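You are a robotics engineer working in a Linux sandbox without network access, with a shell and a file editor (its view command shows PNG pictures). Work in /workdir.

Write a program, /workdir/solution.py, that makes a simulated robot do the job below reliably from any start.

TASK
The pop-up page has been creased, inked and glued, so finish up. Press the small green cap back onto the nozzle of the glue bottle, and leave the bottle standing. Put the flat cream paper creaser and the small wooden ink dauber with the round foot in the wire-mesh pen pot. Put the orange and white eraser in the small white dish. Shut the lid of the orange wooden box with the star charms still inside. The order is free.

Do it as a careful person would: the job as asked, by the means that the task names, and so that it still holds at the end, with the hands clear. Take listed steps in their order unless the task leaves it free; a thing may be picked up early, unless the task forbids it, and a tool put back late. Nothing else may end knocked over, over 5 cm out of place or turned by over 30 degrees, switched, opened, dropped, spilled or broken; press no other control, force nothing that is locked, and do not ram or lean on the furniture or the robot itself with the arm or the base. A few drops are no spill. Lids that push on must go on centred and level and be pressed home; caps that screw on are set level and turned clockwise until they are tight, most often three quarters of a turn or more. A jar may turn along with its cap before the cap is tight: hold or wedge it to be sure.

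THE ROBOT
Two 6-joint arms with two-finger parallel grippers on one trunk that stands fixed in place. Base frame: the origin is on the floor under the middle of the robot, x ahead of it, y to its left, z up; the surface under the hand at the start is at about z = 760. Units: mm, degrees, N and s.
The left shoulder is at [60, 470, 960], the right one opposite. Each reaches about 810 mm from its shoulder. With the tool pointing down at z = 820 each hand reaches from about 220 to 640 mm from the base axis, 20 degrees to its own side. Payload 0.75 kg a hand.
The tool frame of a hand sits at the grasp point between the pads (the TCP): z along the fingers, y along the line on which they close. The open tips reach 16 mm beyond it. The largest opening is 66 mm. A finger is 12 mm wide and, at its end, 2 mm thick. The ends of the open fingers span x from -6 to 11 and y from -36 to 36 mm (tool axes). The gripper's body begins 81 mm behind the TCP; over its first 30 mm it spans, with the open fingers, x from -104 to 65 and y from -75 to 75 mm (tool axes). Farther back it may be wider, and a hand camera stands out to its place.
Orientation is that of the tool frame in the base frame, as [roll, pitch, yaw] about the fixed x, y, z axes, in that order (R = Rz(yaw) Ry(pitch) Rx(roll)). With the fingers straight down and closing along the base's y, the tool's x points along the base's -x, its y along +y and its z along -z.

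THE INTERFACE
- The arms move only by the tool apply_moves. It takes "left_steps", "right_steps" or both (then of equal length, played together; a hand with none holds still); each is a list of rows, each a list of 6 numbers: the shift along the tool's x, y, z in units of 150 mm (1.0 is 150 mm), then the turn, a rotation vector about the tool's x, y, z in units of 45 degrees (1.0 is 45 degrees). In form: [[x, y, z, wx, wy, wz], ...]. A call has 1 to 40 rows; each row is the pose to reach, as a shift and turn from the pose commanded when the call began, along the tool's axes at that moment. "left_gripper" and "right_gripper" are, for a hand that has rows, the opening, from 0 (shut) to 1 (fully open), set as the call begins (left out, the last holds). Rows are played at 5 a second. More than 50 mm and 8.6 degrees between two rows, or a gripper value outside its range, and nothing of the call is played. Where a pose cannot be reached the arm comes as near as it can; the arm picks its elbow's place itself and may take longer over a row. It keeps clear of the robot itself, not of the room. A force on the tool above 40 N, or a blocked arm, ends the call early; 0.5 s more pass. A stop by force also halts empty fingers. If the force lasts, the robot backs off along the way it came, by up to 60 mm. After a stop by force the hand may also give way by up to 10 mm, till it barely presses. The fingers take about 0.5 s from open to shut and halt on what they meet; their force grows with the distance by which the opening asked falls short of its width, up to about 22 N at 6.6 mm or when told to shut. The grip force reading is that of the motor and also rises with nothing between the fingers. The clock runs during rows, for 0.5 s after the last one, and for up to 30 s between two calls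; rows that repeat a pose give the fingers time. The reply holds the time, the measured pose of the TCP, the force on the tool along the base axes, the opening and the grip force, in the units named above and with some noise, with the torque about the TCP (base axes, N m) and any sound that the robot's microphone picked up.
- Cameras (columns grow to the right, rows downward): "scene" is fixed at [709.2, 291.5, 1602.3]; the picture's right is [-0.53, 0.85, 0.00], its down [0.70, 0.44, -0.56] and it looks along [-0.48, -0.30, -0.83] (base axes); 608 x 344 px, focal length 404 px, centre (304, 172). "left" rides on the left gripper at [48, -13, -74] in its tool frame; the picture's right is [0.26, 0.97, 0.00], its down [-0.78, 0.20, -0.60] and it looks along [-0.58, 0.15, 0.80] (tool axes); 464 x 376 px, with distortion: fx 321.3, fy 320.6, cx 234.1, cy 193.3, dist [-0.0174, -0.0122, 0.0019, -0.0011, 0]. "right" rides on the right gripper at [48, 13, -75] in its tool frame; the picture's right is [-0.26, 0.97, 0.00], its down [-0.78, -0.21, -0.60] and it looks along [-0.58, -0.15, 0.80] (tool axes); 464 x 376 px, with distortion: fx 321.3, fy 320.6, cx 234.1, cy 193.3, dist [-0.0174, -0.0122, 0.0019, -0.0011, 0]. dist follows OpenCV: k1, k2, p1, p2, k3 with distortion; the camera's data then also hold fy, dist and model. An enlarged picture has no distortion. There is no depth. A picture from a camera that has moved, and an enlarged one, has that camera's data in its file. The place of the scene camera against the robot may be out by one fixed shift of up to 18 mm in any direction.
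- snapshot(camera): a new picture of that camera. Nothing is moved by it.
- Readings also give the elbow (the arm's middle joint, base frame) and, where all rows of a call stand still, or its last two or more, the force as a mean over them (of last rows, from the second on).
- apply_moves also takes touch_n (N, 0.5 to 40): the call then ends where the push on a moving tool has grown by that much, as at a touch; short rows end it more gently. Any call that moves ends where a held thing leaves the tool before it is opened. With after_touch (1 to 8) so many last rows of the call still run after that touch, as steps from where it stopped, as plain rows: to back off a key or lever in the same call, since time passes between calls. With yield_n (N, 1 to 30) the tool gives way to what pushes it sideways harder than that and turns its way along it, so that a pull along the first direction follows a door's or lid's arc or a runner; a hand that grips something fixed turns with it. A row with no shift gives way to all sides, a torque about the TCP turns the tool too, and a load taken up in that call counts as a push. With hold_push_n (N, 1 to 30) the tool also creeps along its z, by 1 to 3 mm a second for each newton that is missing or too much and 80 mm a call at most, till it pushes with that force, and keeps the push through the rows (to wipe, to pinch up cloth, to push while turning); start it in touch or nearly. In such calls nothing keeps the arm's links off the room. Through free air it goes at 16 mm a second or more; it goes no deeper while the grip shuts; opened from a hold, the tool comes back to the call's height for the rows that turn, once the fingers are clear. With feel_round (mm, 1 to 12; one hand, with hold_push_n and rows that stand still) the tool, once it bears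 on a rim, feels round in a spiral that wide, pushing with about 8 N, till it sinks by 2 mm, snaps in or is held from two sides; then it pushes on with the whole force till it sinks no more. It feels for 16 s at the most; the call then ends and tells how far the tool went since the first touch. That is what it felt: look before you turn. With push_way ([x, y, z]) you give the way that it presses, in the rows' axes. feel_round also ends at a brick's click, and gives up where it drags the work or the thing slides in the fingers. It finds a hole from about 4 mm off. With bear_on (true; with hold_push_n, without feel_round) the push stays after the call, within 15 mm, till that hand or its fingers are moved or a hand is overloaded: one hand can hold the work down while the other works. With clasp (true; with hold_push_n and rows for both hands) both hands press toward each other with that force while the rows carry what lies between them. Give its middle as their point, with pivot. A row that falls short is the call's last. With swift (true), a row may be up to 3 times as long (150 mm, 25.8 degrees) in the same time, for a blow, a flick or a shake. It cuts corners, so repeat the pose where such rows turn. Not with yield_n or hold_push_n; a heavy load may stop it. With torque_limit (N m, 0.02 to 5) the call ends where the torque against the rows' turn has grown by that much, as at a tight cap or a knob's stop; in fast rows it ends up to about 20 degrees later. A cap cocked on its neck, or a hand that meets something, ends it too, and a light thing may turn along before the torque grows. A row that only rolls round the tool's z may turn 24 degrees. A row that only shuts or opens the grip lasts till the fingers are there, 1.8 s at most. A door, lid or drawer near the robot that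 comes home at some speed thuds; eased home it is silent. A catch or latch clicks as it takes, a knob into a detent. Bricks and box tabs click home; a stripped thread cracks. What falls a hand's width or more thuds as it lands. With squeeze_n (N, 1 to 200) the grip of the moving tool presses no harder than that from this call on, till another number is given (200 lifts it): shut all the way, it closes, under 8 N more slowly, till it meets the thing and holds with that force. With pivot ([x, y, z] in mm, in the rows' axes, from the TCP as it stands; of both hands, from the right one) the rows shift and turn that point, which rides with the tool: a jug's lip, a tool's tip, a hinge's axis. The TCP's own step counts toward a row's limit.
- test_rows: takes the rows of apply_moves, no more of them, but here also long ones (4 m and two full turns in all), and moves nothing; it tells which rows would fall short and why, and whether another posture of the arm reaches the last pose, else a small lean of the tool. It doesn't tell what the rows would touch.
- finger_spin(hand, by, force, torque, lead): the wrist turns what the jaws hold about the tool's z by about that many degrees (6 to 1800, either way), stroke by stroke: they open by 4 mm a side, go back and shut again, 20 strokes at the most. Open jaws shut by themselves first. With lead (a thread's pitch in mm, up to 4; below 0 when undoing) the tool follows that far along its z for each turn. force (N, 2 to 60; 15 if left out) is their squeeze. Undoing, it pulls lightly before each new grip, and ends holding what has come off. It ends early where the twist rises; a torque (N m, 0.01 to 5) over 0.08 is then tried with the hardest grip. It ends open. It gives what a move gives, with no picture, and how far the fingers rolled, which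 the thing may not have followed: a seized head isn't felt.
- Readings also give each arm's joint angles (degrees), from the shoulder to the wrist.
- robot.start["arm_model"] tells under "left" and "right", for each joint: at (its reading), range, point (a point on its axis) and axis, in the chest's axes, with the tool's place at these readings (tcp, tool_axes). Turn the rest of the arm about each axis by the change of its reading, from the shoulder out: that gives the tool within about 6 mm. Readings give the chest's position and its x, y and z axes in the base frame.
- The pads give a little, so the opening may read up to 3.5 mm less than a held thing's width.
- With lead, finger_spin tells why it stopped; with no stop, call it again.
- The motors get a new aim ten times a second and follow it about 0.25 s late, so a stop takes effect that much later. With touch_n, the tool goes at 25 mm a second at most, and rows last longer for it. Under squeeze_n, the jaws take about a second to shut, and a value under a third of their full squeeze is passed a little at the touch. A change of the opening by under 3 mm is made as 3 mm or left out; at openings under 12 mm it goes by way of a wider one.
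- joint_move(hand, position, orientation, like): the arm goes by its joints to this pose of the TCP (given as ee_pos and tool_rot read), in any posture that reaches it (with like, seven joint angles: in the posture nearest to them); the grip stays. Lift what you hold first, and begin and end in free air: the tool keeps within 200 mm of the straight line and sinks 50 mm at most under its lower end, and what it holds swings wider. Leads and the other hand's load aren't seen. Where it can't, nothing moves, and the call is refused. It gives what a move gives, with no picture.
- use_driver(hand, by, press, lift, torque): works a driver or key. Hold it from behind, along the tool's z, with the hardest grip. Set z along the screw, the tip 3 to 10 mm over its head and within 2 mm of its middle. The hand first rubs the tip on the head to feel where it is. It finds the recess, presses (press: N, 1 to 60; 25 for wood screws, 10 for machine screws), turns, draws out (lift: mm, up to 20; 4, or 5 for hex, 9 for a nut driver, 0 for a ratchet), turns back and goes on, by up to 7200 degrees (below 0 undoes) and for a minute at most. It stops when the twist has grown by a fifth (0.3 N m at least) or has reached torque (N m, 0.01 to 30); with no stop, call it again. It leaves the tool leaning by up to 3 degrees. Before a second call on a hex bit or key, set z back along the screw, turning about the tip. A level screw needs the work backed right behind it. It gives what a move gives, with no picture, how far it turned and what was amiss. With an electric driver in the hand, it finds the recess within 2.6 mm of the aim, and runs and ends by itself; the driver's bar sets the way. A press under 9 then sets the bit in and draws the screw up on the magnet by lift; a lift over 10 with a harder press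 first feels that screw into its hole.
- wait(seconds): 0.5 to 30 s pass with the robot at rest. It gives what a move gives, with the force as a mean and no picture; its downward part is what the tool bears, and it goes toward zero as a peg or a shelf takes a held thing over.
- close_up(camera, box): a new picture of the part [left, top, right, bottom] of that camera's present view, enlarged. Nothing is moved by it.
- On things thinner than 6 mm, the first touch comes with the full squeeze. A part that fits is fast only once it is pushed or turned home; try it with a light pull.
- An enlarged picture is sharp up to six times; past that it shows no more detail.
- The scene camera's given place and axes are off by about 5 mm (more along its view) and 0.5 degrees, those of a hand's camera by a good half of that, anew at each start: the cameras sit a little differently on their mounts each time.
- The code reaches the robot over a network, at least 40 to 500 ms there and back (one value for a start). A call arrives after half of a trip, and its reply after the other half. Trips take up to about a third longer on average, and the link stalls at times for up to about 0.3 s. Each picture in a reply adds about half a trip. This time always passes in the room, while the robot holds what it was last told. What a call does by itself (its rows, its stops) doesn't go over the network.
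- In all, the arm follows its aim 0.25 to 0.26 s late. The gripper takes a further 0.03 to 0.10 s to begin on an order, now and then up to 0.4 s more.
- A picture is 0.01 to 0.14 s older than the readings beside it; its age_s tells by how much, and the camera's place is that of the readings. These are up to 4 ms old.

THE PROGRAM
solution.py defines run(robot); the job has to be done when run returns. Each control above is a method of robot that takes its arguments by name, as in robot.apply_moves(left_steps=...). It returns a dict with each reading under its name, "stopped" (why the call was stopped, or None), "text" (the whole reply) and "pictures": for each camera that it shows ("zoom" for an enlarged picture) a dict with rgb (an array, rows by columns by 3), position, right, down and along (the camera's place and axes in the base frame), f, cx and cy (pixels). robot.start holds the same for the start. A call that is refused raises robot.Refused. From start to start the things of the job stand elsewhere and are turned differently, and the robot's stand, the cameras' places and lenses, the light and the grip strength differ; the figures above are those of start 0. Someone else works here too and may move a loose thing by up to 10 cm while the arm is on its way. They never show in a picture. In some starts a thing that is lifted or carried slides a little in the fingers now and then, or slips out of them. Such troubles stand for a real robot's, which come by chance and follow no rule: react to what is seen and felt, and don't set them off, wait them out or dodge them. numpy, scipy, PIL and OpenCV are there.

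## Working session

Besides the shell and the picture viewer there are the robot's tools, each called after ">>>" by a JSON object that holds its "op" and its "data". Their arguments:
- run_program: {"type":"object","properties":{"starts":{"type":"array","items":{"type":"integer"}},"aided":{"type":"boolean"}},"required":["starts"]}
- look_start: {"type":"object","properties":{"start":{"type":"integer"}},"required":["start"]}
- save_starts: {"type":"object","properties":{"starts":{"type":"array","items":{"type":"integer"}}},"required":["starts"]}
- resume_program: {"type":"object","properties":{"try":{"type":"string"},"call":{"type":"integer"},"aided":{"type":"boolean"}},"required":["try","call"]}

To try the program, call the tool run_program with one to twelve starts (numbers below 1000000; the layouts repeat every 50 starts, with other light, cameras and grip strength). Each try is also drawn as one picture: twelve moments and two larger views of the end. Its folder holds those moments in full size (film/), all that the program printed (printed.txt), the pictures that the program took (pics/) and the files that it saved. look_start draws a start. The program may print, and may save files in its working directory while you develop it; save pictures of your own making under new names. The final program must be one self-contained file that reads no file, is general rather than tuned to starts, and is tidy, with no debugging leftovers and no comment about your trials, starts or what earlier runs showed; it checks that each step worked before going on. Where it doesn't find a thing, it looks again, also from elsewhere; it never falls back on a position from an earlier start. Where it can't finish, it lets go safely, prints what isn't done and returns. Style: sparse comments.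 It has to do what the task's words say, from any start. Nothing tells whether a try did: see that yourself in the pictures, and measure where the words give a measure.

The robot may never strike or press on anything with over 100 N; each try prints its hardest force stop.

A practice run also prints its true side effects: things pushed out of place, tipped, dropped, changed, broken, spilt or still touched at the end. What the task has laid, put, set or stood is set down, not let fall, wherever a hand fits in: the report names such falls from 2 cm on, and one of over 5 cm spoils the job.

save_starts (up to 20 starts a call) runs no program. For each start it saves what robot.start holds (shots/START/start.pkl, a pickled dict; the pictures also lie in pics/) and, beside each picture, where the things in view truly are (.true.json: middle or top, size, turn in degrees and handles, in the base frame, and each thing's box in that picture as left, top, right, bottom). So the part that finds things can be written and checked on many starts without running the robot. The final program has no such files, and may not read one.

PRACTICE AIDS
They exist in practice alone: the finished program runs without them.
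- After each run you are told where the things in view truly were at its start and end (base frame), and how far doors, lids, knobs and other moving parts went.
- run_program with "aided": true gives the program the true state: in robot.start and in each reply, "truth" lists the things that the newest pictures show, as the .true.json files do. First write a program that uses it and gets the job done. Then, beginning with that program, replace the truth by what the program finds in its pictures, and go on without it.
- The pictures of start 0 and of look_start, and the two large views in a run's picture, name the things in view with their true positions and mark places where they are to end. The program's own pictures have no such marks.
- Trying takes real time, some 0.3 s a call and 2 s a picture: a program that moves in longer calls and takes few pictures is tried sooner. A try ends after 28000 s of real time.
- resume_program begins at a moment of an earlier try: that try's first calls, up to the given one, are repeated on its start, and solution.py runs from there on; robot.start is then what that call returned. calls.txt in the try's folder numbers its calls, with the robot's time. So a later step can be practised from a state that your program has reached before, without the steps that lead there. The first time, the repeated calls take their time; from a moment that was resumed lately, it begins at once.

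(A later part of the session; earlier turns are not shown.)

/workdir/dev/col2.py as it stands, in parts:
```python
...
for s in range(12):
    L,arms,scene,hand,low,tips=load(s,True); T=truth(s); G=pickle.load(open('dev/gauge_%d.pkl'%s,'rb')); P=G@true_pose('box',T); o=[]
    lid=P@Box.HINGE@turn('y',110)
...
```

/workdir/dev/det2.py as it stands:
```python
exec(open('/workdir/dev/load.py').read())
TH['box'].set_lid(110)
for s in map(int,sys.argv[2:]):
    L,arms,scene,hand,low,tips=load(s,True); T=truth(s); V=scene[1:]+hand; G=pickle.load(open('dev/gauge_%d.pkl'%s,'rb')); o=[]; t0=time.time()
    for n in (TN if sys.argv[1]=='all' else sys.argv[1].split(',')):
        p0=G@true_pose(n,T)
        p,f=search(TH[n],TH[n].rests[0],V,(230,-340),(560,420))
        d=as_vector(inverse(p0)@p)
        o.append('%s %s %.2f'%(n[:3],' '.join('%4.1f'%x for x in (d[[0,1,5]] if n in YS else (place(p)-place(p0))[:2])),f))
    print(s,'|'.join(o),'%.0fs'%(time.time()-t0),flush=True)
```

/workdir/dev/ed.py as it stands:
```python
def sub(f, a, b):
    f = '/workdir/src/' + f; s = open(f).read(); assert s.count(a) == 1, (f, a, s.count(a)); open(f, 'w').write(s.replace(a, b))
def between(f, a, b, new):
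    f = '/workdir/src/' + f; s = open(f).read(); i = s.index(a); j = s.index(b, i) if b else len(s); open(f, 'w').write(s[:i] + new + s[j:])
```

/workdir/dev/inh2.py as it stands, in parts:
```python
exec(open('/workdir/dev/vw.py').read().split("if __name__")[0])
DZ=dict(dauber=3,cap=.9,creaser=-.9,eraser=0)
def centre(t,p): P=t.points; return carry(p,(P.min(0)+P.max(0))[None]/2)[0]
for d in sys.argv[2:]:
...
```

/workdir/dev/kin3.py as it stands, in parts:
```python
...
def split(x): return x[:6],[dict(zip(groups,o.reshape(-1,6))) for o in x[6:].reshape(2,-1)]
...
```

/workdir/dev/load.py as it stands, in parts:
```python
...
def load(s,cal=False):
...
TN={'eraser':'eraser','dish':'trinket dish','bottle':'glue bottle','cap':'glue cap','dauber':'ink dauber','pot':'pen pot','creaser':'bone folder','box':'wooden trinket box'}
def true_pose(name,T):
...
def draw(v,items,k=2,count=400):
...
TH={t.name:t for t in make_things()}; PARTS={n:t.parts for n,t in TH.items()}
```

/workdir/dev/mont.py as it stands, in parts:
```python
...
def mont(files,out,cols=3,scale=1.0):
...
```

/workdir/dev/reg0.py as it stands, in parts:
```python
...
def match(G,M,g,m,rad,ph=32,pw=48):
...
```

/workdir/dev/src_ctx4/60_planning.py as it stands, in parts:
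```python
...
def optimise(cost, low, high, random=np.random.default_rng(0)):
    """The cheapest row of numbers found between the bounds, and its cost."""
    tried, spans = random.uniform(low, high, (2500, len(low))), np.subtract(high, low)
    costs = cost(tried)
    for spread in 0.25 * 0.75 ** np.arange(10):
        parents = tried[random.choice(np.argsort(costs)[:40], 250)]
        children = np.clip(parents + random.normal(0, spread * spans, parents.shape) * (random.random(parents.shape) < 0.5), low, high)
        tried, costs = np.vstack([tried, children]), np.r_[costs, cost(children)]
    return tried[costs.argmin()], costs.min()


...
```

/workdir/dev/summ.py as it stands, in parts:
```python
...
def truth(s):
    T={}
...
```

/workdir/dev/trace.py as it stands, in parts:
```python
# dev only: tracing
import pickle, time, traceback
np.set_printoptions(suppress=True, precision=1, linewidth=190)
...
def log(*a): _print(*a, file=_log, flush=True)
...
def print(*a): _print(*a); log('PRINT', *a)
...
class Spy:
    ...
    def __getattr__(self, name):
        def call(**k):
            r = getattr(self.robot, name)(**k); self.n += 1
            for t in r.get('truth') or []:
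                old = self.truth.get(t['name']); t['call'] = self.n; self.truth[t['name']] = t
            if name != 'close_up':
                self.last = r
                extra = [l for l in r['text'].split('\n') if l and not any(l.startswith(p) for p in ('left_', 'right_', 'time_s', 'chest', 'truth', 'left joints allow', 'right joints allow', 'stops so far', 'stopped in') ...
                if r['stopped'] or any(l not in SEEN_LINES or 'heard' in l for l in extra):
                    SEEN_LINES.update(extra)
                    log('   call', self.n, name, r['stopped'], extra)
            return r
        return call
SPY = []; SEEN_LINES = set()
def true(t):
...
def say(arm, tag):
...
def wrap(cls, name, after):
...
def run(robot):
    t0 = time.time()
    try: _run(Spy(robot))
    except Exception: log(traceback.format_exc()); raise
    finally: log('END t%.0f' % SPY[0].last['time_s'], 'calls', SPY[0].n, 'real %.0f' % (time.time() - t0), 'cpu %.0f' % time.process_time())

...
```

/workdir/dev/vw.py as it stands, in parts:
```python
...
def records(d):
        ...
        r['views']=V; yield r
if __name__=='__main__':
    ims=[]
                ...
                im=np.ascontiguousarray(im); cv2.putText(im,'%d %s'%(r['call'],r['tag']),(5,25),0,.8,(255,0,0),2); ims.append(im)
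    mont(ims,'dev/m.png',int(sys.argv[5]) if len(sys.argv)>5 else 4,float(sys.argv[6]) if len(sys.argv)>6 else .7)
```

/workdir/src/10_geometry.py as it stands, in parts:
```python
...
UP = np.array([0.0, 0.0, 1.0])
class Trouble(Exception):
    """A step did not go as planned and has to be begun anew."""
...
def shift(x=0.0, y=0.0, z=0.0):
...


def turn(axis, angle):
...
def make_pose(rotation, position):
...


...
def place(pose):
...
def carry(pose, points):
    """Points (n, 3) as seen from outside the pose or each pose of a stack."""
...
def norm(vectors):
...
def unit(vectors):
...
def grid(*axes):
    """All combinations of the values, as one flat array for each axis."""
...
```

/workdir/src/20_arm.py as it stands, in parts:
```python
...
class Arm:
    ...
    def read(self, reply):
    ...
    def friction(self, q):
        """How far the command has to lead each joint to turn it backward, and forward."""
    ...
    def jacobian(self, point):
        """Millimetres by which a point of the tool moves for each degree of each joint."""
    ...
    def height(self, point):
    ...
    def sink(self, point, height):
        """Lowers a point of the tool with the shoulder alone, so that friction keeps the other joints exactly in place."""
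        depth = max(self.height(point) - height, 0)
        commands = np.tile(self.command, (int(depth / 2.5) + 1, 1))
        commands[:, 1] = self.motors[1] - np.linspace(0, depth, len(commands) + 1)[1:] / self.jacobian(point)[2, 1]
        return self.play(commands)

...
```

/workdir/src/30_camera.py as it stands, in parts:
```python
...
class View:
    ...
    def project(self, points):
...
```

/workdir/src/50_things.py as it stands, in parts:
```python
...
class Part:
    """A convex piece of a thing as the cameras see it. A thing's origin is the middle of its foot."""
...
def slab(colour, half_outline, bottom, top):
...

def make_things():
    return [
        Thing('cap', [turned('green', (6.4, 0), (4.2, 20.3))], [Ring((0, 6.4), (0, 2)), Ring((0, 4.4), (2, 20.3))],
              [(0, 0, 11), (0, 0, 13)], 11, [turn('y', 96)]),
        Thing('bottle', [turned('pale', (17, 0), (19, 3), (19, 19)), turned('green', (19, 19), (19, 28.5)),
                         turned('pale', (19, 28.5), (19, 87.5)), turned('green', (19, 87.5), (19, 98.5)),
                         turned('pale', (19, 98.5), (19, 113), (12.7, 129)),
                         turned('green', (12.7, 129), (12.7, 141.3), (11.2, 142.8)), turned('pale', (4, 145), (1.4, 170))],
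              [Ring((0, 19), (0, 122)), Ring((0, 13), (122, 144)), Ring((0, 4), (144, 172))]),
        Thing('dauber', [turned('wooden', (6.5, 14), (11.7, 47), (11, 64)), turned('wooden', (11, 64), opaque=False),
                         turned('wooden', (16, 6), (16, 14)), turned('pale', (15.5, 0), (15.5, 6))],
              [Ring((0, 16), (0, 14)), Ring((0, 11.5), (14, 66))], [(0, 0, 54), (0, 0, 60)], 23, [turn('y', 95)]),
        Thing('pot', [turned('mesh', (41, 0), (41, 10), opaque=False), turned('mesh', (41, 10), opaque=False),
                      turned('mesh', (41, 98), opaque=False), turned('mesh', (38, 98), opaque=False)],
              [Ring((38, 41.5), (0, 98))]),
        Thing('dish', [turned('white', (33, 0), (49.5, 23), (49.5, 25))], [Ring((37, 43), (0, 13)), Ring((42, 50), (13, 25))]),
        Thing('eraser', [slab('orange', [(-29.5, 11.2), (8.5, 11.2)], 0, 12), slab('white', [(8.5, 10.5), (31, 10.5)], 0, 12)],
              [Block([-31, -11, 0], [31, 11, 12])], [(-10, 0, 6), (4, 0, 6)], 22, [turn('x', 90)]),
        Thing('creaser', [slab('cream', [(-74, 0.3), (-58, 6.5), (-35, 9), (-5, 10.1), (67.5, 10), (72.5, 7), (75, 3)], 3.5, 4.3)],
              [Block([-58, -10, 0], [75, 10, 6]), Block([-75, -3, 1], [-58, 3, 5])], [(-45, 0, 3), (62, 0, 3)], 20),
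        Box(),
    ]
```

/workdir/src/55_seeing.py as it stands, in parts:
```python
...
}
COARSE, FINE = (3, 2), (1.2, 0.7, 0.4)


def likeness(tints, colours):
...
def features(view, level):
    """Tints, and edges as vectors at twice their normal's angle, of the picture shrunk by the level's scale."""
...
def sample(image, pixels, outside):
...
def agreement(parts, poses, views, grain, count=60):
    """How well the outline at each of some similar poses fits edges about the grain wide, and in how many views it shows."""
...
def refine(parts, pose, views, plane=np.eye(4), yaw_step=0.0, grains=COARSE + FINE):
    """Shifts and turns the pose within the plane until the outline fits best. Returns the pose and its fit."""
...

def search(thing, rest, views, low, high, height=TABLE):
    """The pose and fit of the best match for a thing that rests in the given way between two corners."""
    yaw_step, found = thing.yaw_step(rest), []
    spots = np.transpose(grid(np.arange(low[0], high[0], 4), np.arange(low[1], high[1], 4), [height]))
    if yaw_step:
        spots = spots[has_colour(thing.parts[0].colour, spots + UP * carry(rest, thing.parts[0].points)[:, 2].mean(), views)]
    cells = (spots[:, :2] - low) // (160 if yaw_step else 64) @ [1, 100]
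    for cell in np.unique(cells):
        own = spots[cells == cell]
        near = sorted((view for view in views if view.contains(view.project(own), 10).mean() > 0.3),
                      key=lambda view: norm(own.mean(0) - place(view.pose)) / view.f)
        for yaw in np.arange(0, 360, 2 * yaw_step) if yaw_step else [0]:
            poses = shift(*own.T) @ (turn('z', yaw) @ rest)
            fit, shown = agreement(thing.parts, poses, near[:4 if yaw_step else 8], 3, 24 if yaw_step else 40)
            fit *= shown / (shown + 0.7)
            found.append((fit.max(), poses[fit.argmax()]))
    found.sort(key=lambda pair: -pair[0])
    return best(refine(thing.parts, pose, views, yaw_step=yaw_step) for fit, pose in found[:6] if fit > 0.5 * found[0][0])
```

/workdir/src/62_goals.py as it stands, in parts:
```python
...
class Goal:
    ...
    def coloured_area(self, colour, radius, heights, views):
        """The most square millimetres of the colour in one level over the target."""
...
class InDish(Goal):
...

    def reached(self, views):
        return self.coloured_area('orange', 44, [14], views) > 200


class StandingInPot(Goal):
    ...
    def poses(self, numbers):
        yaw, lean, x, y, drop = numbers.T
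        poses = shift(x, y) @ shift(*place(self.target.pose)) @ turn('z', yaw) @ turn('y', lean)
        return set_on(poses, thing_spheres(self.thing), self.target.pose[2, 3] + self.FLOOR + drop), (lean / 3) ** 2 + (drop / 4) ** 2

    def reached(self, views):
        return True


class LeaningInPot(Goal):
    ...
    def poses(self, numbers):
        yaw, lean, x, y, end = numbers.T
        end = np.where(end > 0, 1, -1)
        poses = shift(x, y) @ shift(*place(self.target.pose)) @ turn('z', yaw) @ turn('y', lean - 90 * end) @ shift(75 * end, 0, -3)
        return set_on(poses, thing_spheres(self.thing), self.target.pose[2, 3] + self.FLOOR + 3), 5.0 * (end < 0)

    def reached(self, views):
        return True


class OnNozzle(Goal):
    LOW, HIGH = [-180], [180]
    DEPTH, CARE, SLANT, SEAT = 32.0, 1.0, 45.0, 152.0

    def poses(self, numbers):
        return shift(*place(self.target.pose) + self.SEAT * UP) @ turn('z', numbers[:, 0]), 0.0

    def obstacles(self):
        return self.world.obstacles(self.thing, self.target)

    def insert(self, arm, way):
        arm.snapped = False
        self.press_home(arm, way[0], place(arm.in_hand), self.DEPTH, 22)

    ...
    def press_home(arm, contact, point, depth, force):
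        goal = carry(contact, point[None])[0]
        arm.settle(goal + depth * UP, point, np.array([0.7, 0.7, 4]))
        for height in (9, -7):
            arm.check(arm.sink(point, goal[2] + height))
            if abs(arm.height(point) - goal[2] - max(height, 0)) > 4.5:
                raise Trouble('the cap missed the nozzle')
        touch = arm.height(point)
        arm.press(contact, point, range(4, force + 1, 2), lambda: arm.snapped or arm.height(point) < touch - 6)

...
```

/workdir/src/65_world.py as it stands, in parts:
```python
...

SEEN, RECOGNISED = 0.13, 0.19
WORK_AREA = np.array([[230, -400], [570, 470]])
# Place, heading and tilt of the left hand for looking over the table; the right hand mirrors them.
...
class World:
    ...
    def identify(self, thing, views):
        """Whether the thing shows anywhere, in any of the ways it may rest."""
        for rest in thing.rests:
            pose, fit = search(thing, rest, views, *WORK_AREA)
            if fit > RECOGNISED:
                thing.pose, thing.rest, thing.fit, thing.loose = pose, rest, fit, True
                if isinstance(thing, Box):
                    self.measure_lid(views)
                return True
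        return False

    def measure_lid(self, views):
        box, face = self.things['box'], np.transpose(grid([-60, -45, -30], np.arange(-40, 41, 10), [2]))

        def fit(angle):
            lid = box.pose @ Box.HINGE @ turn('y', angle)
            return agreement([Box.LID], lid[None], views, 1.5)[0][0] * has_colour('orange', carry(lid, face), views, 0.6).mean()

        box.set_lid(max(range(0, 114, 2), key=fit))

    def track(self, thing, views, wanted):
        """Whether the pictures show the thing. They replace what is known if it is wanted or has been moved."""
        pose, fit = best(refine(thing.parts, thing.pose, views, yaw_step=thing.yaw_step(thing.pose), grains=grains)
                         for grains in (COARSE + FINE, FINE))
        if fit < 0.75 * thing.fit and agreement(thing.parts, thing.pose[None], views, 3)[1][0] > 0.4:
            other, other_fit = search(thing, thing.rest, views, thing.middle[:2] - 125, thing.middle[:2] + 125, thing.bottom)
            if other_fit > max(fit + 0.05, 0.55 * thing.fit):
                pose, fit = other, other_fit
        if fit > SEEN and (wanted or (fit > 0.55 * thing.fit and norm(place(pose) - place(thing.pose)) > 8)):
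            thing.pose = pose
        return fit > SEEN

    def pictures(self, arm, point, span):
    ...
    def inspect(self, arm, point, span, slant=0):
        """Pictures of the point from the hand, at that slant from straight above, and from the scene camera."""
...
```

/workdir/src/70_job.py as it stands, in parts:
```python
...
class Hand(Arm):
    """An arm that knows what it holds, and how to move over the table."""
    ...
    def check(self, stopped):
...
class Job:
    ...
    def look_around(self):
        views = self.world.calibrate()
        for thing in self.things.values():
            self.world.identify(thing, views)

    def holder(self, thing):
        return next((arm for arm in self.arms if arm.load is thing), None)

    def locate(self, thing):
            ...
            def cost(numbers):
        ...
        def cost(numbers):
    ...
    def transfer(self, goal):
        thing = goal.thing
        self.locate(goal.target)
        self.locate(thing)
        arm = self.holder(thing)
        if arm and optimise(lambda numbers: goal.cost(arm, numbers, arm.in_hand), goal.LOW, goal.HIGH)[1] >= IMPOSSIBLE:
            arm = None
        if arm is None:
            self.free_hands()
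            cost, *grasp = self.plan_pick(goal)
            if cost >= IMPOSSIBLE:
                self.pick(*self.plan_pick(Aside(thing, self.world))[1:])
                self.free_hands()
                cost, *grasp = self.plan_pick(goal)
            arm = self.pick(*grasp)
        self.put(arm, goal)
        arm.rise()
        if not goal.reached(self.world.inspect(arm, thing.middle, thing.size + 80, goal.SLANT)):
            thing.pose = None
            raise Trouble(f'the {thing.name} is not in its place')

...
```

```bash
cd /workdir && export OMP_NUM_THREADS=1; free -m | head -2; python - <<'EOF'
import resource,sys
R=lambda t:print(t,resource.getrusage(0).ru_maxrss//1024,'MB')
sys.argv=['x']
exec(open('/workdir/dev/load.py').read()); R('import')
sys.argv=['x','6']
exec(open('/workdir/dev/plan1.py').read().split('\n',1)[1]); R('plan')
EOF
python - <<'EOF'
import resource,sys
R=lambda t:print(t,resource.getrusage(0).ru_maxrss//1024,'MB')
exec(open('/workdir/dev/load.py').read()); R('import')
L,arms,scene,hand,low,tips=load(6,True); R('load'); V=scene[1:]+hand; print(len(V))
for n in TN: search(TH[n],TH[n].rests[0],V,*WORK_AREA); R(n)
print(sum(a.nbytes for v in V for l in v.levels.values() for a in l)/1e6)
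EOF
```

```text
               total        used        free      shared  buff/cache   available
Mem:            3984         339        2865          13        1004        3645
import 96 MB
6 lid c0 [180.  -1.  -0.] | era r c4 t8/9 e46/47 b0 1 | cap r c2 t17/17 e59/58 b0  | dau l c8 t16/17 e43/46 b3 2 | cre l c5 t-31/54 e0/88 b0 a0.8 5 17s
plan 479 MB
import 96 MB
load 118 MB
20
eraser 233 MB
dish 256 MB
bottle 256 MB
cap 256 MB
dauber 267 MB
pot 267 MB
creaser 267 MB
box 267 MB
141.43668
```

```bash
cd /workdir && export OMP_NUM_THREADS=1; python - <<'EOF'
exec(open('/workdir/dev/ed.py').read())
sub('60_planning.py', "    costs = cost(tried)\n", "    costs = np.concatenate([cost(part) for part in np.split(tried, 10)])\n")
sub('20_arm.py', '''        commands = np.tile(self.command, (int(depth / 2.5) + 1, 1))
        commands[:, 1] = self.motors[1] - np.linspace(0, depth, len(commands) + 1)[1:] / self.jacobian(point)[2, 1]
''', '''        commands = np.tile(self.motors + np.mean(self.friction(self.joints), 0), (int(depth / 2.5) + 1, 1))
        commands[:, 1] = self.motors[1] - np.linspace(0, depth, len(commands) + 1)[1:] / self.jacobian(point)[2, 1]
''')
sub('20_arm.py', "so that friction keeps the other joints exactly in place.", "so that friction keeps the other joints in place.")
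sub('62_goals.py', '''        for height in (9, -7):
            arm.check(arm.sink(point, goal[2] + height))
            if abs(arm.height(point) - goal[2] - max(height, 0)) > 4.5:
                raise Trouble('the cap missed the nozzle')
''', '''        for height in (9, -7):
            arm.check(arm.sink(point, goal[2] + height))
            if not -4 < arm.height(point) - goal[2] < max(height, 1) + 4.5:
                raise Trouble('the cap missed the nozzle')
''')
sub('62_goals.py', "self.DEPTH, 22)", "self.DEPTH, 14)")
sub('62_goals.py', "arm.height(point) < touch - 6)", "arm.height(point) < touch - 4)")
sub('70_job.py', '''            self.world.identify(thing, views)

''', '''            self.world.identify(thing, views)
        for view in views:
            view.levels.clear()

''')
EOF
cat > dev/vw3.py <<'EOF'
exec(open('/workdir/dev/vw.py').read().split("if __name__")[0])
ims=[]
for d in sys.argv[4:]:
    for r in records(d):
        if r['name'] in sys.argv[1] and r['tag']=='check':
            for v in r['views']:
                im=v.rgb[...,::-1]; im=im[:,72:536] if im.shape[1]>500 else im
                im=np.ascontiguousarray(im); cv2.putText(im,'s%s %s'%(d.split('start')[1],r['name']),(5,25),0,.8,(255,0,0),2); ims.append(im)
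mont(ims,'dev/m.png',int(sys.argv[2]),float(sys.argv[3]))
EOF
python dev/vw3.py cap,dauber,creaser 6 0.55 runs/021_start{7,8,9,12}
```

```text
(no output)
```

View /workdir/dev/m.png

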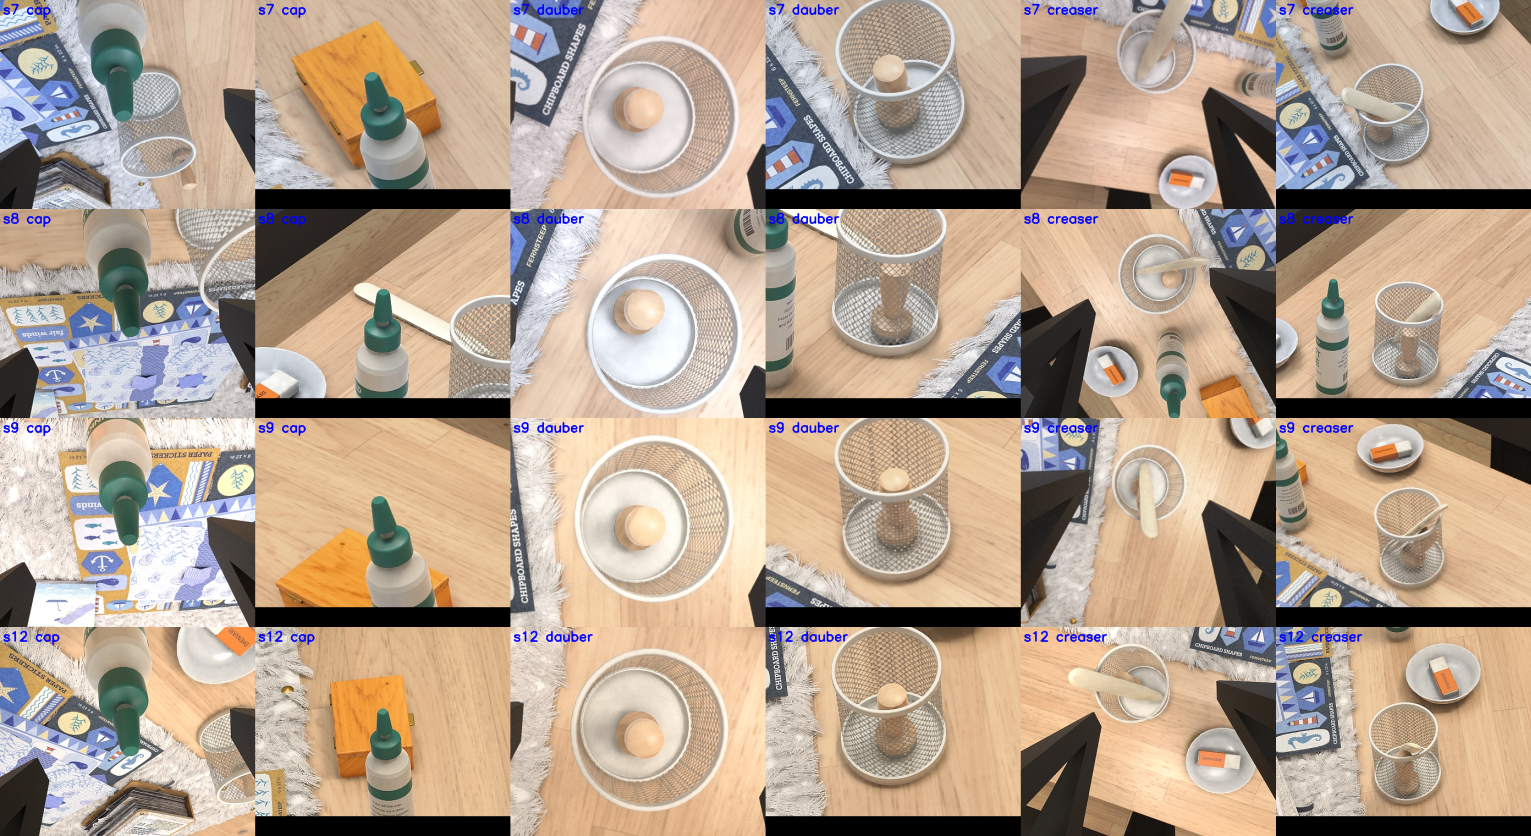

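```bash
cd /workdir && export OMP_NUM_THREADS=1; python - <<'EOF'
exec(open('/workdir/dev/ed.py').read())
G='62_goals.py'
sub(G, '''(lean / 3) ** 2 + (drop / 4) ** 2

    def reached(self, views):
        return True
''', '''(lean / 3) ** 2 + (drop / 4) ** 2

    def reached(self, views):
        return self.coloured_area('wooden', 32, [self.FLOOR], views[:1]) > 300
''')
sub(G, '''5.0 * (end < 0)

    def reached(self, views):
        return True
''', '''5.0 * (end < 0)

    def reached(self, views):
        """Looks for the thing with one end on the floor and its flat side against the rim."""
        x, y = grid(*[np.arange(-30, 31, 5)] * 2)
        feet, matches = np.c_[x, y, 0 * x + self.FLOOR][np.hypot(x, y) < 34], []
        along = unit([35, 0, 98] - feet)
        across = unit(np.cross(along, [1, 0, 0]))
        for heading, end in itertools.product(range(0, 360, 4), (-1, 1)):
            axes = Rotation.from_matrix(np.stack([end * along, across, np.cross(end * along, across)], -1))
            poses = self.target.pose @ turn('z', heading) @ make_pose(axes, feet) @ shift(75 * end, 0, -3)
            fits = agreement(self.thing.shaded_parts, poses, views, 2)[0]
            matches.append((poses[fits.argmax()], fits.max()))
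        self.thing.pose, fit = best(matches)
        return fit > SEEN
''')
sub(G, '''    def reached(self, views):
        return True
''', '''    def reached(self, views):
        return refine(self.thing.parts, self.poses(np.zeros((1, 1)))[0][0], views)[1] > SEEN
''')
sub('70_job.py', '''        if not goal.reached(self.world.inspect(arm, thing.middle, thing.size + 80, goal.SLANT)):
''', '''        views = self.world.inspect(arm, thing.middle, thing.size + 80, goal.SLANT)
        self.world.track(goal.target, views, True)
        if not goal.reached(views):
''')
EOF
cat > dev/chk1.py <<'EOF'
exec(open('/workdir/dev/vw.py').read().split("if __name__")[0])
SEEN=-1; _best=best; out=[]
def best(m): r=_best(m); out.append(r); return r
for d in sys.argv[1:]:
  o=[]; W=types.SimpleNamespace(); pot=None
  for r in records(d):
    V=r['views']; n=r['name']
    if r['tag']=='check' and n in('dauber','creaser'):
        TH['pot'].pose=refine(TH['pot'].parts,r['tool'],V,grains=(6,6,4)+COARSE+FINE)[0]
        o.append('%s: wood %d'%(n,StandingInPot(TH['dauber'],TH['pot'],W).coloured_area('wooden',32,[4],V[:1])))
        t0=time.time(); LeaningInPot(TH['creaser'],TH['pot'],W).reached(V); p,f=out[-1]; T=r['truth']['bone folder']
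        o.append('lean %.2f'%f + (' %s |'%(place(p)-place(TH['pot'].pose)*[1,1,0]-T['centre']+np.array(r['truth']['pen pot']['centre'])*[1,1,0]) if n=='creaser' else ' |'))
    if r['tag']=='track' and n=='pot' and pot is None:
        pot=TH['pot'].pose=r['pose']; o.append('empty wood %d |'%StandingInPot(TH['dauber'],TH['pot'],W).coloured_area('wooden',32,[4],V[1:2]))
    if r['tag']=='check' and n=='cap': o.append('cap %.2f |'%refine(TH['cap'].parts,shift(*place(r['tool'])+152*UP),V)[1])
    if r['tag']=='track' and n=='bottle' and not any('nocap' in x for x in o): o.append('nocap %.2f'%refine(TH['cap'].parts,shift(*place(r['pose'])+152*UP),V[1:])[1])
  print(d[5:],*o)
EOF
python dev/chk1.py runs/021*; grep -h area runs/021*/trace.txt | tr '\n' ' '
```

```text
021_start10 nocap 0.04 cap 0.54 | empty wood 0 | dauber: wood 948 lean 0.12 | creaser: wood 684 lean 0.14 [14.9 -2.5 -2.3] |
021_start11 nocap 0.08 cap 0.57 | empty wood 0 | dauber: wood 924 lean 0.12 | creaser: wood 692 lean 0.16 [13.5 -4.   2.4] |
021_start12 nocap 0.07 cap 0.57 | empty wood 0 | dauber: wood 912 lean 0.14 | creaser: wood 176 lean 0.21 [-0.4  8.2 -3.1] |
021_start13 nocap 0.01 cap 0.53 | empty wood 0 | dauber: wood 944 lean 0.11 | creaser: wood 788 lean 0.33 [-2.4 -6.8 -3.1] |
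021_start6 nocap 0.12 cap 0.46 | empty wood 0 | dauber: wood 952 lean 0.09 |
021_start7 nocap 0.03 cap 0.57 | empty wood 0 | dauber: wood 928 lean 0.15 | creaser: wood 152 lean 0.24 [19.5  2.1  2.1] |
021_start8 nocap 0.07 cap 0.53 | empty wood 0 | dauber: wood 936 lean 0.12 | creaser: wood 800 lean 0.10 [15.4 10.   1.1] |
021_start9 nocap 0.13 cap 0.55 | empty wood 780 | dauber: wood 688 lean 0.11 | creaser: wood 344 lean 0.29 [-4.9 20.  10.9] |
   area orange 676    area orange 652    area orange 744    area orange 752    area orange 596    area orange 716    area orange 692    area orange 792 
```

```bash
cd /workdir && export OMP_NUM_THREADS=1; cat > dev/chk2.py <<'EOF'
exec(open('/workdir/dev/vw.py').read().split("if __name__")[0])
ims=[]
for d in sys.argv[1:]:
  for r in records(d):
    V=r['views']; n=r['name']
    if r['tag']=='check' and n=='creaser':
        TH['pot'].pose=refine(TH['pot'].parts,r['tool'],V,grains=(6,6,4)+COARSE+FINE)[0]
        LeaningInPot(TH['creaser'],TH['pot'],None).reached(V)
        for v in V:
            u=(v.project(place(TH['pot'].pose)+80*UP)*2).astype(int); im=draw(v,[(TH['creaser'].parts,TH['creaser'].pose)],2,40)
            im=cv2.copyMakeBorder(im,200,200,200,200,0)[u[1]:u[1]+400,u[0]:u[0]+400]; ims.append(im)
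mont(ims,'dev/m.png',6,.6)
EOF
python dev/chk2.py runs/021_start{7,8,9,10,11,12}
```

```text
(no output)
```

View /workdir/dev/m.png

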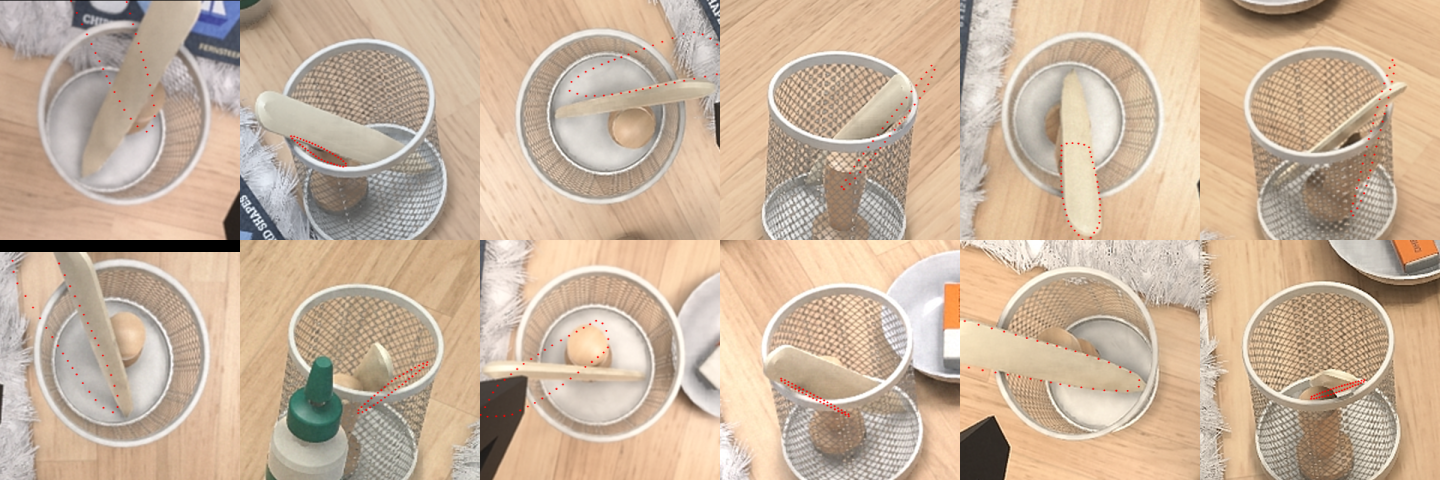

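```bash
cd /workdir && export OMP_NUM_THREADS=1; python - <<'EOF'
exec(open('/workdir/dev/ed.py').read())
G='62_goals.py'
between(G, '''        """Looks for the thing with one end''', "class OnNozzle", '''        """Looks for the thing with one end on the floor, leaning on the rim."""
        x, y, rim = grid(np.arange(-37, 30, 4), np.arange(-36, 37, 4), [29, 32, 35])
        inside, parts, matches = np.hypot(x, y) < 38, self.thing.shaded_parts, []
        feet = np.c_[x, y, 0 * x + self.FLOOR][inside]
        along = unit(np.c_[rim, 0 * x, 0 * x + 98][inside] - feet)
        across = unit(np.cross(along, [1, 0, 0]))
        leaning = make_pose(Rotation.from_matrix(np.stack([along, across, np.cross(along, across)], -1)), feet)
        for heading, roll, end in itertools.product(range(0, 360, 5), range(0, 180, 30), (0, 180)):
            poses = self.target.pose @ turn('z', heading) @ leaning @ (turn('x', roll) @ shift(75) @ turn('z', end) @ shift(z=-4))
            fits = agreement(parts, poses, views, 2, 40)[0]
            matches.append((poses[fits.argmax()], fits.max()))
        self.thing.pose, fit = best(matches)
        return fit > SEEN


''')
sub(G, "[0][0], views)[1] > SEEN", "[0][0], views)[1] > 2 * SEEN")
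sub('50_things.py', "slab('cream', [(-74, 0.3), (-58, 6.5), (-35, 9), (-5, 10.1), (67.5, 10), (72.5, 7), (75, 3)], 3.5, 4.3)]",
 "Part('cream', [*creaser.points, *slab('cream', [(-45, 2), (66, 3)], 1, 6).points])]")
sub('50_things.py', "def make_things():\n", "def make_things():\n    creaser = slab('cream', [(-74, 0.3), (-58, 6.5), (-35, 9), (-5, 10.1), (67.5, 10), (72.5, 7), (75, 3)], 3.5, 4.3)\n")
EOF
(time python dev/chk1.py runs/021_start{7,8,9} > /tmp/a.txt) 2>&1 | grep real & python dev/chk1.py runs/021_start{10,11,12,13} > /tmp/b.txt; wait; cat /tmp/a.txt /tmp/b.txt | sed 's/nocap.*dauber://'
```

```text
real	1m8.754s
021_start7  wood 928 lean 0.21 | creaser: wood 152 lean 0.38 [-4.2  2.7  0.4] |
021_start8  wood 936 lean 0.17 | creaser: wood 800 lean 0.17 [15.  -6.1  1.8] |
021_start9  wood 688 lean 0.17 | creaser: wood 344 lean 0.26 [-3.1 -2.3  1.6] |
021_start10  wood 948 lean 0.12 | creaser: wood 684 lean 0.18 [ 3.9 -8.9 -1.8] |
021_start11  wood 924 lean 0.16 | creaser: wood 692 lean 0.22 [13.3 -8.1 -2. ] |
021_start12  wood 912 lean 0.17 | creaser: wood 176 lean 0.32 [-0.7 -2.1  1.5] |
021_start13  wood 944 lean 0.17 | creaser: wood 788 lean 0.39 [-1.6 -4.7 -3.6] |
```

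```bash
cd /workdir && export OMP_NUM_THREADS=1; cat > dev/chk3.py <<'EOF'
exec(open('/workdir/dev/vw.py').read().split("if __name__")[0])
for d in sys.argv[1:]:
  o=[]
  for r in records(d):
    V=r['views']; n=r['name']
    if r['tag']=='check' and n in('dauber','creaser'):
        P=refine(TH['pot'].parts,r['tool'],V,grains=(6,6,4)+COARSE+FINE)[0]
        a,rad=grid(np.radians(np.arange(0,360,2)),np.arange(37,43,.7))
        rim=carry(P,np.c_[rad*np.cos(a),rad*np.sin(a),0*a+98]); t=sample(features(V[0],0)[0],V[0].project(rim)[None],-5)[0]
        w=(t[:,0]+t[:,1]).reshape(180,-1).min(1); m=np.median(w)
        o.append('%s med %.2f top %s'%(n,m,' '.join('%.2f'%x for x in np.sort(w-m)[::-1][[0,1,2,4,8]])))
  print(d[5:],' | '.join(o))
EOF
python dev/chk3.py runs/021*
```

```text
021_start10 dauber med -0.32 top 0.01 0.01 0.01 0.01 0.01 | creaser med -0.32 top 0.16 0.16 0.16 0.14 0.12
021_start11 dauber med -0.32 top 0.01 0.01 0.01 0.01 0.01 | creaser med -0.35 top 0.21 0.20 0.18 0.15 0.06
021_start12 dauber med -0.34 top 0.03 0.03 0.02 0.02 0.02 | creaser med -0.32 top 0.16 0.16 0.16 0.15 0.13
021_start13 dauber med -0.30 top 0.01 0.01 0.01 0.01 0.01 | creaser med -0.29 top 0.14 0.14 0.14 0.14 0.13
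021_start6 dauber med -0.31 top 0.02 0.01 0.01 0.01 0.01
021_start7 dauber med -0.32 top 0.01 0.01 0.01 0.00 0.00 | creaser med -0.31 top 0.17 0.17 0.16 0.16 0.15
021_start8 dauber med -0.30 top 0.02 0.02 0.02 0.02 0.02 | creaser med -0.30 top 0.16 0.16 0.14 0.12 0.02
021_start9 dauber med -0.37 top 0.05 0.05 0.05 0.04 0.04 | creaser med -0.33 top 0.14 0.13 0.13 0.13 0.12
```

```bash
cd /workdir && export OMP_NUM_THREADS=1; python - <<'EOF'
exec(open('/workdir/dev/ed.py').read())
G='62_goals.py'
between(G, '''        """Looks for the thing with one end''', "class OnNozzle", '''        """Seen from above, a thing that leans in the pot hides a stretch of the grey rim."""
        heading, radius = grid(np.arange(0, 360, 2), np.arange(37, 43, 0.7))
        rim = place(self.target.pose @ turn('z', heading) @ shift(radius, 0, 98))
        tints = sample(features(views[0], 0)[0], views[0].project(rim)[None], -5)
        warmth = tints[0, :, :2].sum(1).reshape(180, -1).min(1)
        self.thing.pose = self.target.pose @ turn('z', 2.0 * warmth.argmax()) @ shift(-35, 0, self.FLOOR) @ turn('y', -54) @ shift(75)
        return np.sum(warmth > np.median(warmth) + 0.085) > 2


''')
EOF
python dev/inh2.py creaser runs/019* runs/021* | cut -c1-12,52-100 > /tmp/a.txt & python dev/det2.py creaser 0 1 2 3 4 5 6 7 8 9 10 11 | tr '\n' ';'; wait; echo; cat /tmp/a.txt
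```

```text
0 cre  0.8 -0.3  0.1 0.67 6s;1 cre -2.8  0.5 -0.1 0.70 6s;2 cre -0.3  0.0 -0.3 0.74 5s;3 cre  2.2  1.9  0.4 0.50 7s;4 cre  1.3 -0.1  0.5 0.75 7s;5 cre -0.8  0.3  0.4 0.74 6s;6 cre  0.3  0.2 -0.1 0.73 5s;7 cre  0.4 -0.1  0.0 0.76 5s;8 cre -0.1  0.4 -0.0 0.65 7s;9 cre  0.4 -0.2 -0.1 0.74 8s;10 cre -1.8  0.9 -0.7 0.73 7s;11 cre -0.1 -0.1 -0.3 0.78 5s;
019_start0      0.9  -0.1   1.1 t  1 f0.45 0.9s
019_start4     -1.9  -1.4   1.7 t  0 f0.36 0.8s
021_start10     1.0  -0.6   2.5 t -1 f0.52 0.8s
021_start11     0.3   2.3  -3.1 t  0 f0.38 0.8s
021_start12    -1.8   0.0   1.9 t -1 f0.19 0.9s
021_start13     0.1   0.0  -1.6 t  0 f0.45 0.8s
021_start7      1.0   0.9   1.5 t  0 f0.41 0.8s
021_start8      0.8   1.3  -0.0 t  0 f0.48 0.8s
021_start9     -0.6   0.0  -1.2 t  0 f0.42 0.8s
```

```bash
cd /workdir && export OMP_NUM_THREADS=1; cat > dev/fp1.py <<'EOF'
exec(open('/workdir/dev/load.py').read())
import inspect
src=open('/workdir/src/55_seeing.py').read(); src=src[src.index('def search('):].replace("    if yaw_step:\n","    spots = spots[norm(spots[:, :2] - AVOID[:2]) > AVOID[2]]\n    if yaw_step:\n",1); exec(src)
for s in map(int,sys.argv[1:]):
    L,arms,scene,hand,low,tips=load(s,True); T=truth(s); V=scene[1:]+hand; G=pickle.load(open('dev/gauge_%d.pkl'%s,'rb')); o=[]
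    for n in ('cap','dauber','eraser','creaser','dish','pot','bottle'):
        AVOID=np.r_[place(G@true_pose(n,T))[:2],TH[n].size/2+30]
        for rest in TH[n].rests:
            p,f=search(TH[n],rest,V,*WORK_AREA)
            near='' if p is None else min((norm(place(p)[:2]-T[TN[m]]['centre'][:2]),m) for m in TN)
            o.append('%s %.2f%s'%(n[:3],f,'' if f<.15 else '(%s)'%(near[1][:3] if near[0]<60 else '%.0f,%.0f'%tuple(place(p)[:2]))))
    print(s,'|'.join(o),flush=True)
EOF
python dev/fp1.py 0 1 2 3 4 5 > /tmp/a.txt & python dev/fp1.py 6 7 8 9 10 11 > /tmp/b.txt; wait; cat /tmp/a.txt /tmp/b.txt; for n in cap dauber eraser creaser dish pot bottle box; do echo -n "$n: "; grep -h "^identify $n" runs/0{19,20,21}*/trace.txt | sed 's/.* t[0-9]* \(0\.[0-9]*\) .*/\1/' | sort | tr '\n' ' '; echo; done
```

```text
0 cap 0.11|cap 0.11|dau 0.10|dau 0.13|era 0.13|era 0.20(box)|cre 0.21(510,398)|dis 0.13|pot 0.14|bot 0.06
1 cap 0.06|cap 0.00|dau 0.09|dau 0.14|era 0.16(box)|era 0.20(box)|cre 0.17(cap)|dis 0.13|pot 0.14|bot 0.08
2 cap 0.08|cap 0.07|dau 0.06|dau 0.09|era 0.11|era 0.19(box)|cre 0.17(557,444)|dis 0.13|pot 0.11|bot 0.07
3 cap 0.05|cap 0.00|dau 0.07|dau 0.09|era 0.13|era 0.15|cre 0.13|dis 0.13|pot 0.12|bot 0.05
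4 cap 0.05|cap 0.09|dau 0.08|dau 0.10|era 0.13|era 0.19(box)|cre 0.15(506,395)|dis 0.13|pot 0.12|bot 0.04
5 cap 0.09|cap 0.10|dau 0.08|dau 0.14|era 0.12|era 0.17(box)|cre 0.18(500,7)|dis 0.10|pot 0.11|bot 0.05
6 cap 0.06|cap 0.07|dau 0.09|dau 0.11|era 0.17(box)|era 0.14|cre 0.22(556,396)|dis 0.14|pot 0.10|bot 0.07
7 cap 0.09|cap 0.08|dau 0.06|dau 0.12|era 0.15|era 0.21(box)|cre 0.21(546,401)|dis 0.17(pot)|pot 0.12|bot 0.06
8 cap 0.10|cap 0.12|dau 0.09|dau 0.08|era 0.14|era 0.18(box)|cre 0.17(505,-40)|dis 0.13|pot 0.12|bot 0.04
9 cap 0.08|cap 0.14|dau 0.06|dau 0.14|era 0.09|era 0.19(box)|cre 0.17(503,15)|dis 0.11|pot 0.12|bot 0.05
10 cap 0.09|cap 0.08|dau 0.10|dau 0.09|era 0.14|era 0.19(box)|cre 0.16(505,-79)|dis 0.11|pot 0.13|bot 0.05
11 cap 0.03|cap 0.07|dau 0.09|dau 0.10|era 0.12|era 0.17(box)|cre 0.22(555,346)|dis 0.14|pot 0.11|bot 0.07
cap: 0.27 0.31 0.32 0.32 0.33 0.36 0.36 0.39 0.39 0.44 0.45 0.47 0.48 0.50 0.51 0.55 
dauber: 0.32 0.33 0.35 0.36 0.37 0.38 0.38 0.39 0.39 0.39 0.40 0.42 0.42 0.42 0.42 0.44 
eraser: 0.46 0.47 0.48 0.48 0.48 0.48 0.48 0.49 0.49 0.50 0.51 0.51 0.52 0.52 0.52 0.53 
creaser: 0.71 0.74 0.75 0.75 0.77 0.77 0.77 0.77 0.78 0.78 0.79 0.79 0.79 0.79 0.79 0.80 0.81 0.82 
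dish: 0.67 0.68 0.68 0.69 0.69 0.70 0.71 0.71 0.72 0.72 0.72 0.72 0.73 0.73 0.73 0.73 
pot: 0.50 0.51 0.52 0.53 0.53 0.53 0.54 0.55 0.55 0.55 0.55 0.56 0.56 0.56 0.56 0.57 
bottle: 0.32 0.33 0.34 0.34 0.34 0.36 0.36 0.37 0.38 0.38 0.38 0.38 0.38 0.38 0.39 0.43 
box: 0.36 0.38 0.38 0.41 0.41 0.42 0.42 0.42 0.44 0.44 0.48 0.49 0.50 0.50 0.52 0.54 
```

```bash
cd /workdir && export OMP_NUM_THREADS=1; python - <<'EOF'
exec(open('/workdir/dev/ed.py').read())
W='65_world.py'
sub(W, "SEEN, RECOGNISED = 0.13, 0.19\n", "RECOGNISED = {'cap': 0.19, 'bottle': 0.18, 'dauber': 0.2, 'pot': 0.25, 'dish': 0.3, 'eraser': 0.26, 'creaser': 0.33, 'box': 0.2}\n")
sub('55_seeing.py', "COARSE, FINE = (3, 2), (1.2, 0.7, 0.4)\n", "COARSE, FINE = (3, 2), (1.2, 0.7, 0.4)\nSEEN = 0.13\n")
between(W, "        for rest in thing.rests:", "    def measure_lid", '''        pose, fit, rest = max(((*search(thing, rest, views, *WORK_AREA), rest) for rest in thing.rests), key=lambda match: match[1])
        if fit > RECOGNISED[thing.name]:
            thing.pose, thing.rest, thing.fit, thing.loose = pose, rest, fit, True
            if isinstance(thing, Box):
                self.measure_lid(views)
        return fit > RECOGNISED[thing.name]

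''')
sub(W, '''        if fit > SEEN and (wanted or (fit > 0.55 * thing.fit and norm(place(pose) - place(thing.pose)) > 8)):
            thing.pose = pose
        return fit > SEEN
''', '''        seen = fit > 0.75 * RECOGNISED[thing.name]
        if seen and (wanted or (fit > 0.55 * thing.fit and norm(place(pose) - place(thing.pose)) > 8)):
            thing.pose = pose
        return seen
''')
s=open('dev/trace.py').read()
s=s.replace("old = self.truth.get(t['name']); t['call'] = self.n; self.truth[t['name']] = t","""old = self.truth.get(t['name']); t['call'] = self.n; self.truth[t['name']] = t
                if old and t['name'] in TN.values() and norm(np.subtract(old['centre'], t['centre'])) > 4 and not any(a.load and TN[a.load.name] == t['name'] for a in ARMS):
                    log('   MOVED', t['name'], old['centre'], '@%d' % old['call'], t['centre'], 't%d' % t['tilt'], '@%d' % self.n)""")
s=s.replace("SPY = []; SEEN_LINES","ARMS = []; SPY = []; SEEN_LINES")
s=s.replace("'cpu %.0f' % time.process_time())","'cpu %.0f' % time.process_time(), 'MB', resource.getrusage(0).ru_maxrss // 1024)").replace("import pickle, time, traceback","import pickle, time, traceback, resource")
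s+='''wrap(Hand, '__init__', lambda arm, r, *a: ARMS.append(arm))
_check = Hand.check
def check(self, stopped):
    if stopped or (self.load and self.width < 0.4 * self.load.width): say(self, 'STOP')
    _check(self, stopped)
Hand.check = check
'''
open('dev/trace.py','w').write(s)
EOF
dev/build.sh dev/trace.py; cat > dev/rep.sh <<'EOF'
#!/bin/bash
# dev/rep.sh run_dirs: one compact block of notable events for each
for d in "$@"; do echo "== ${d#runs/} $(grep -h END $d/trace.txt | cut -c5-)"; grep -h "PRINT\|STOP\|stopped in\|False [0-9N\[t]\|Error\|MOVED \(trinket\|pen\|glue bottle\|wooden\)" $d/trace.txt | grep -v "snapped False\|All done" | cut -c1-${W:-150}; done
EOF
chmod +x dev/rep.sh
```

```text
(no output)
```

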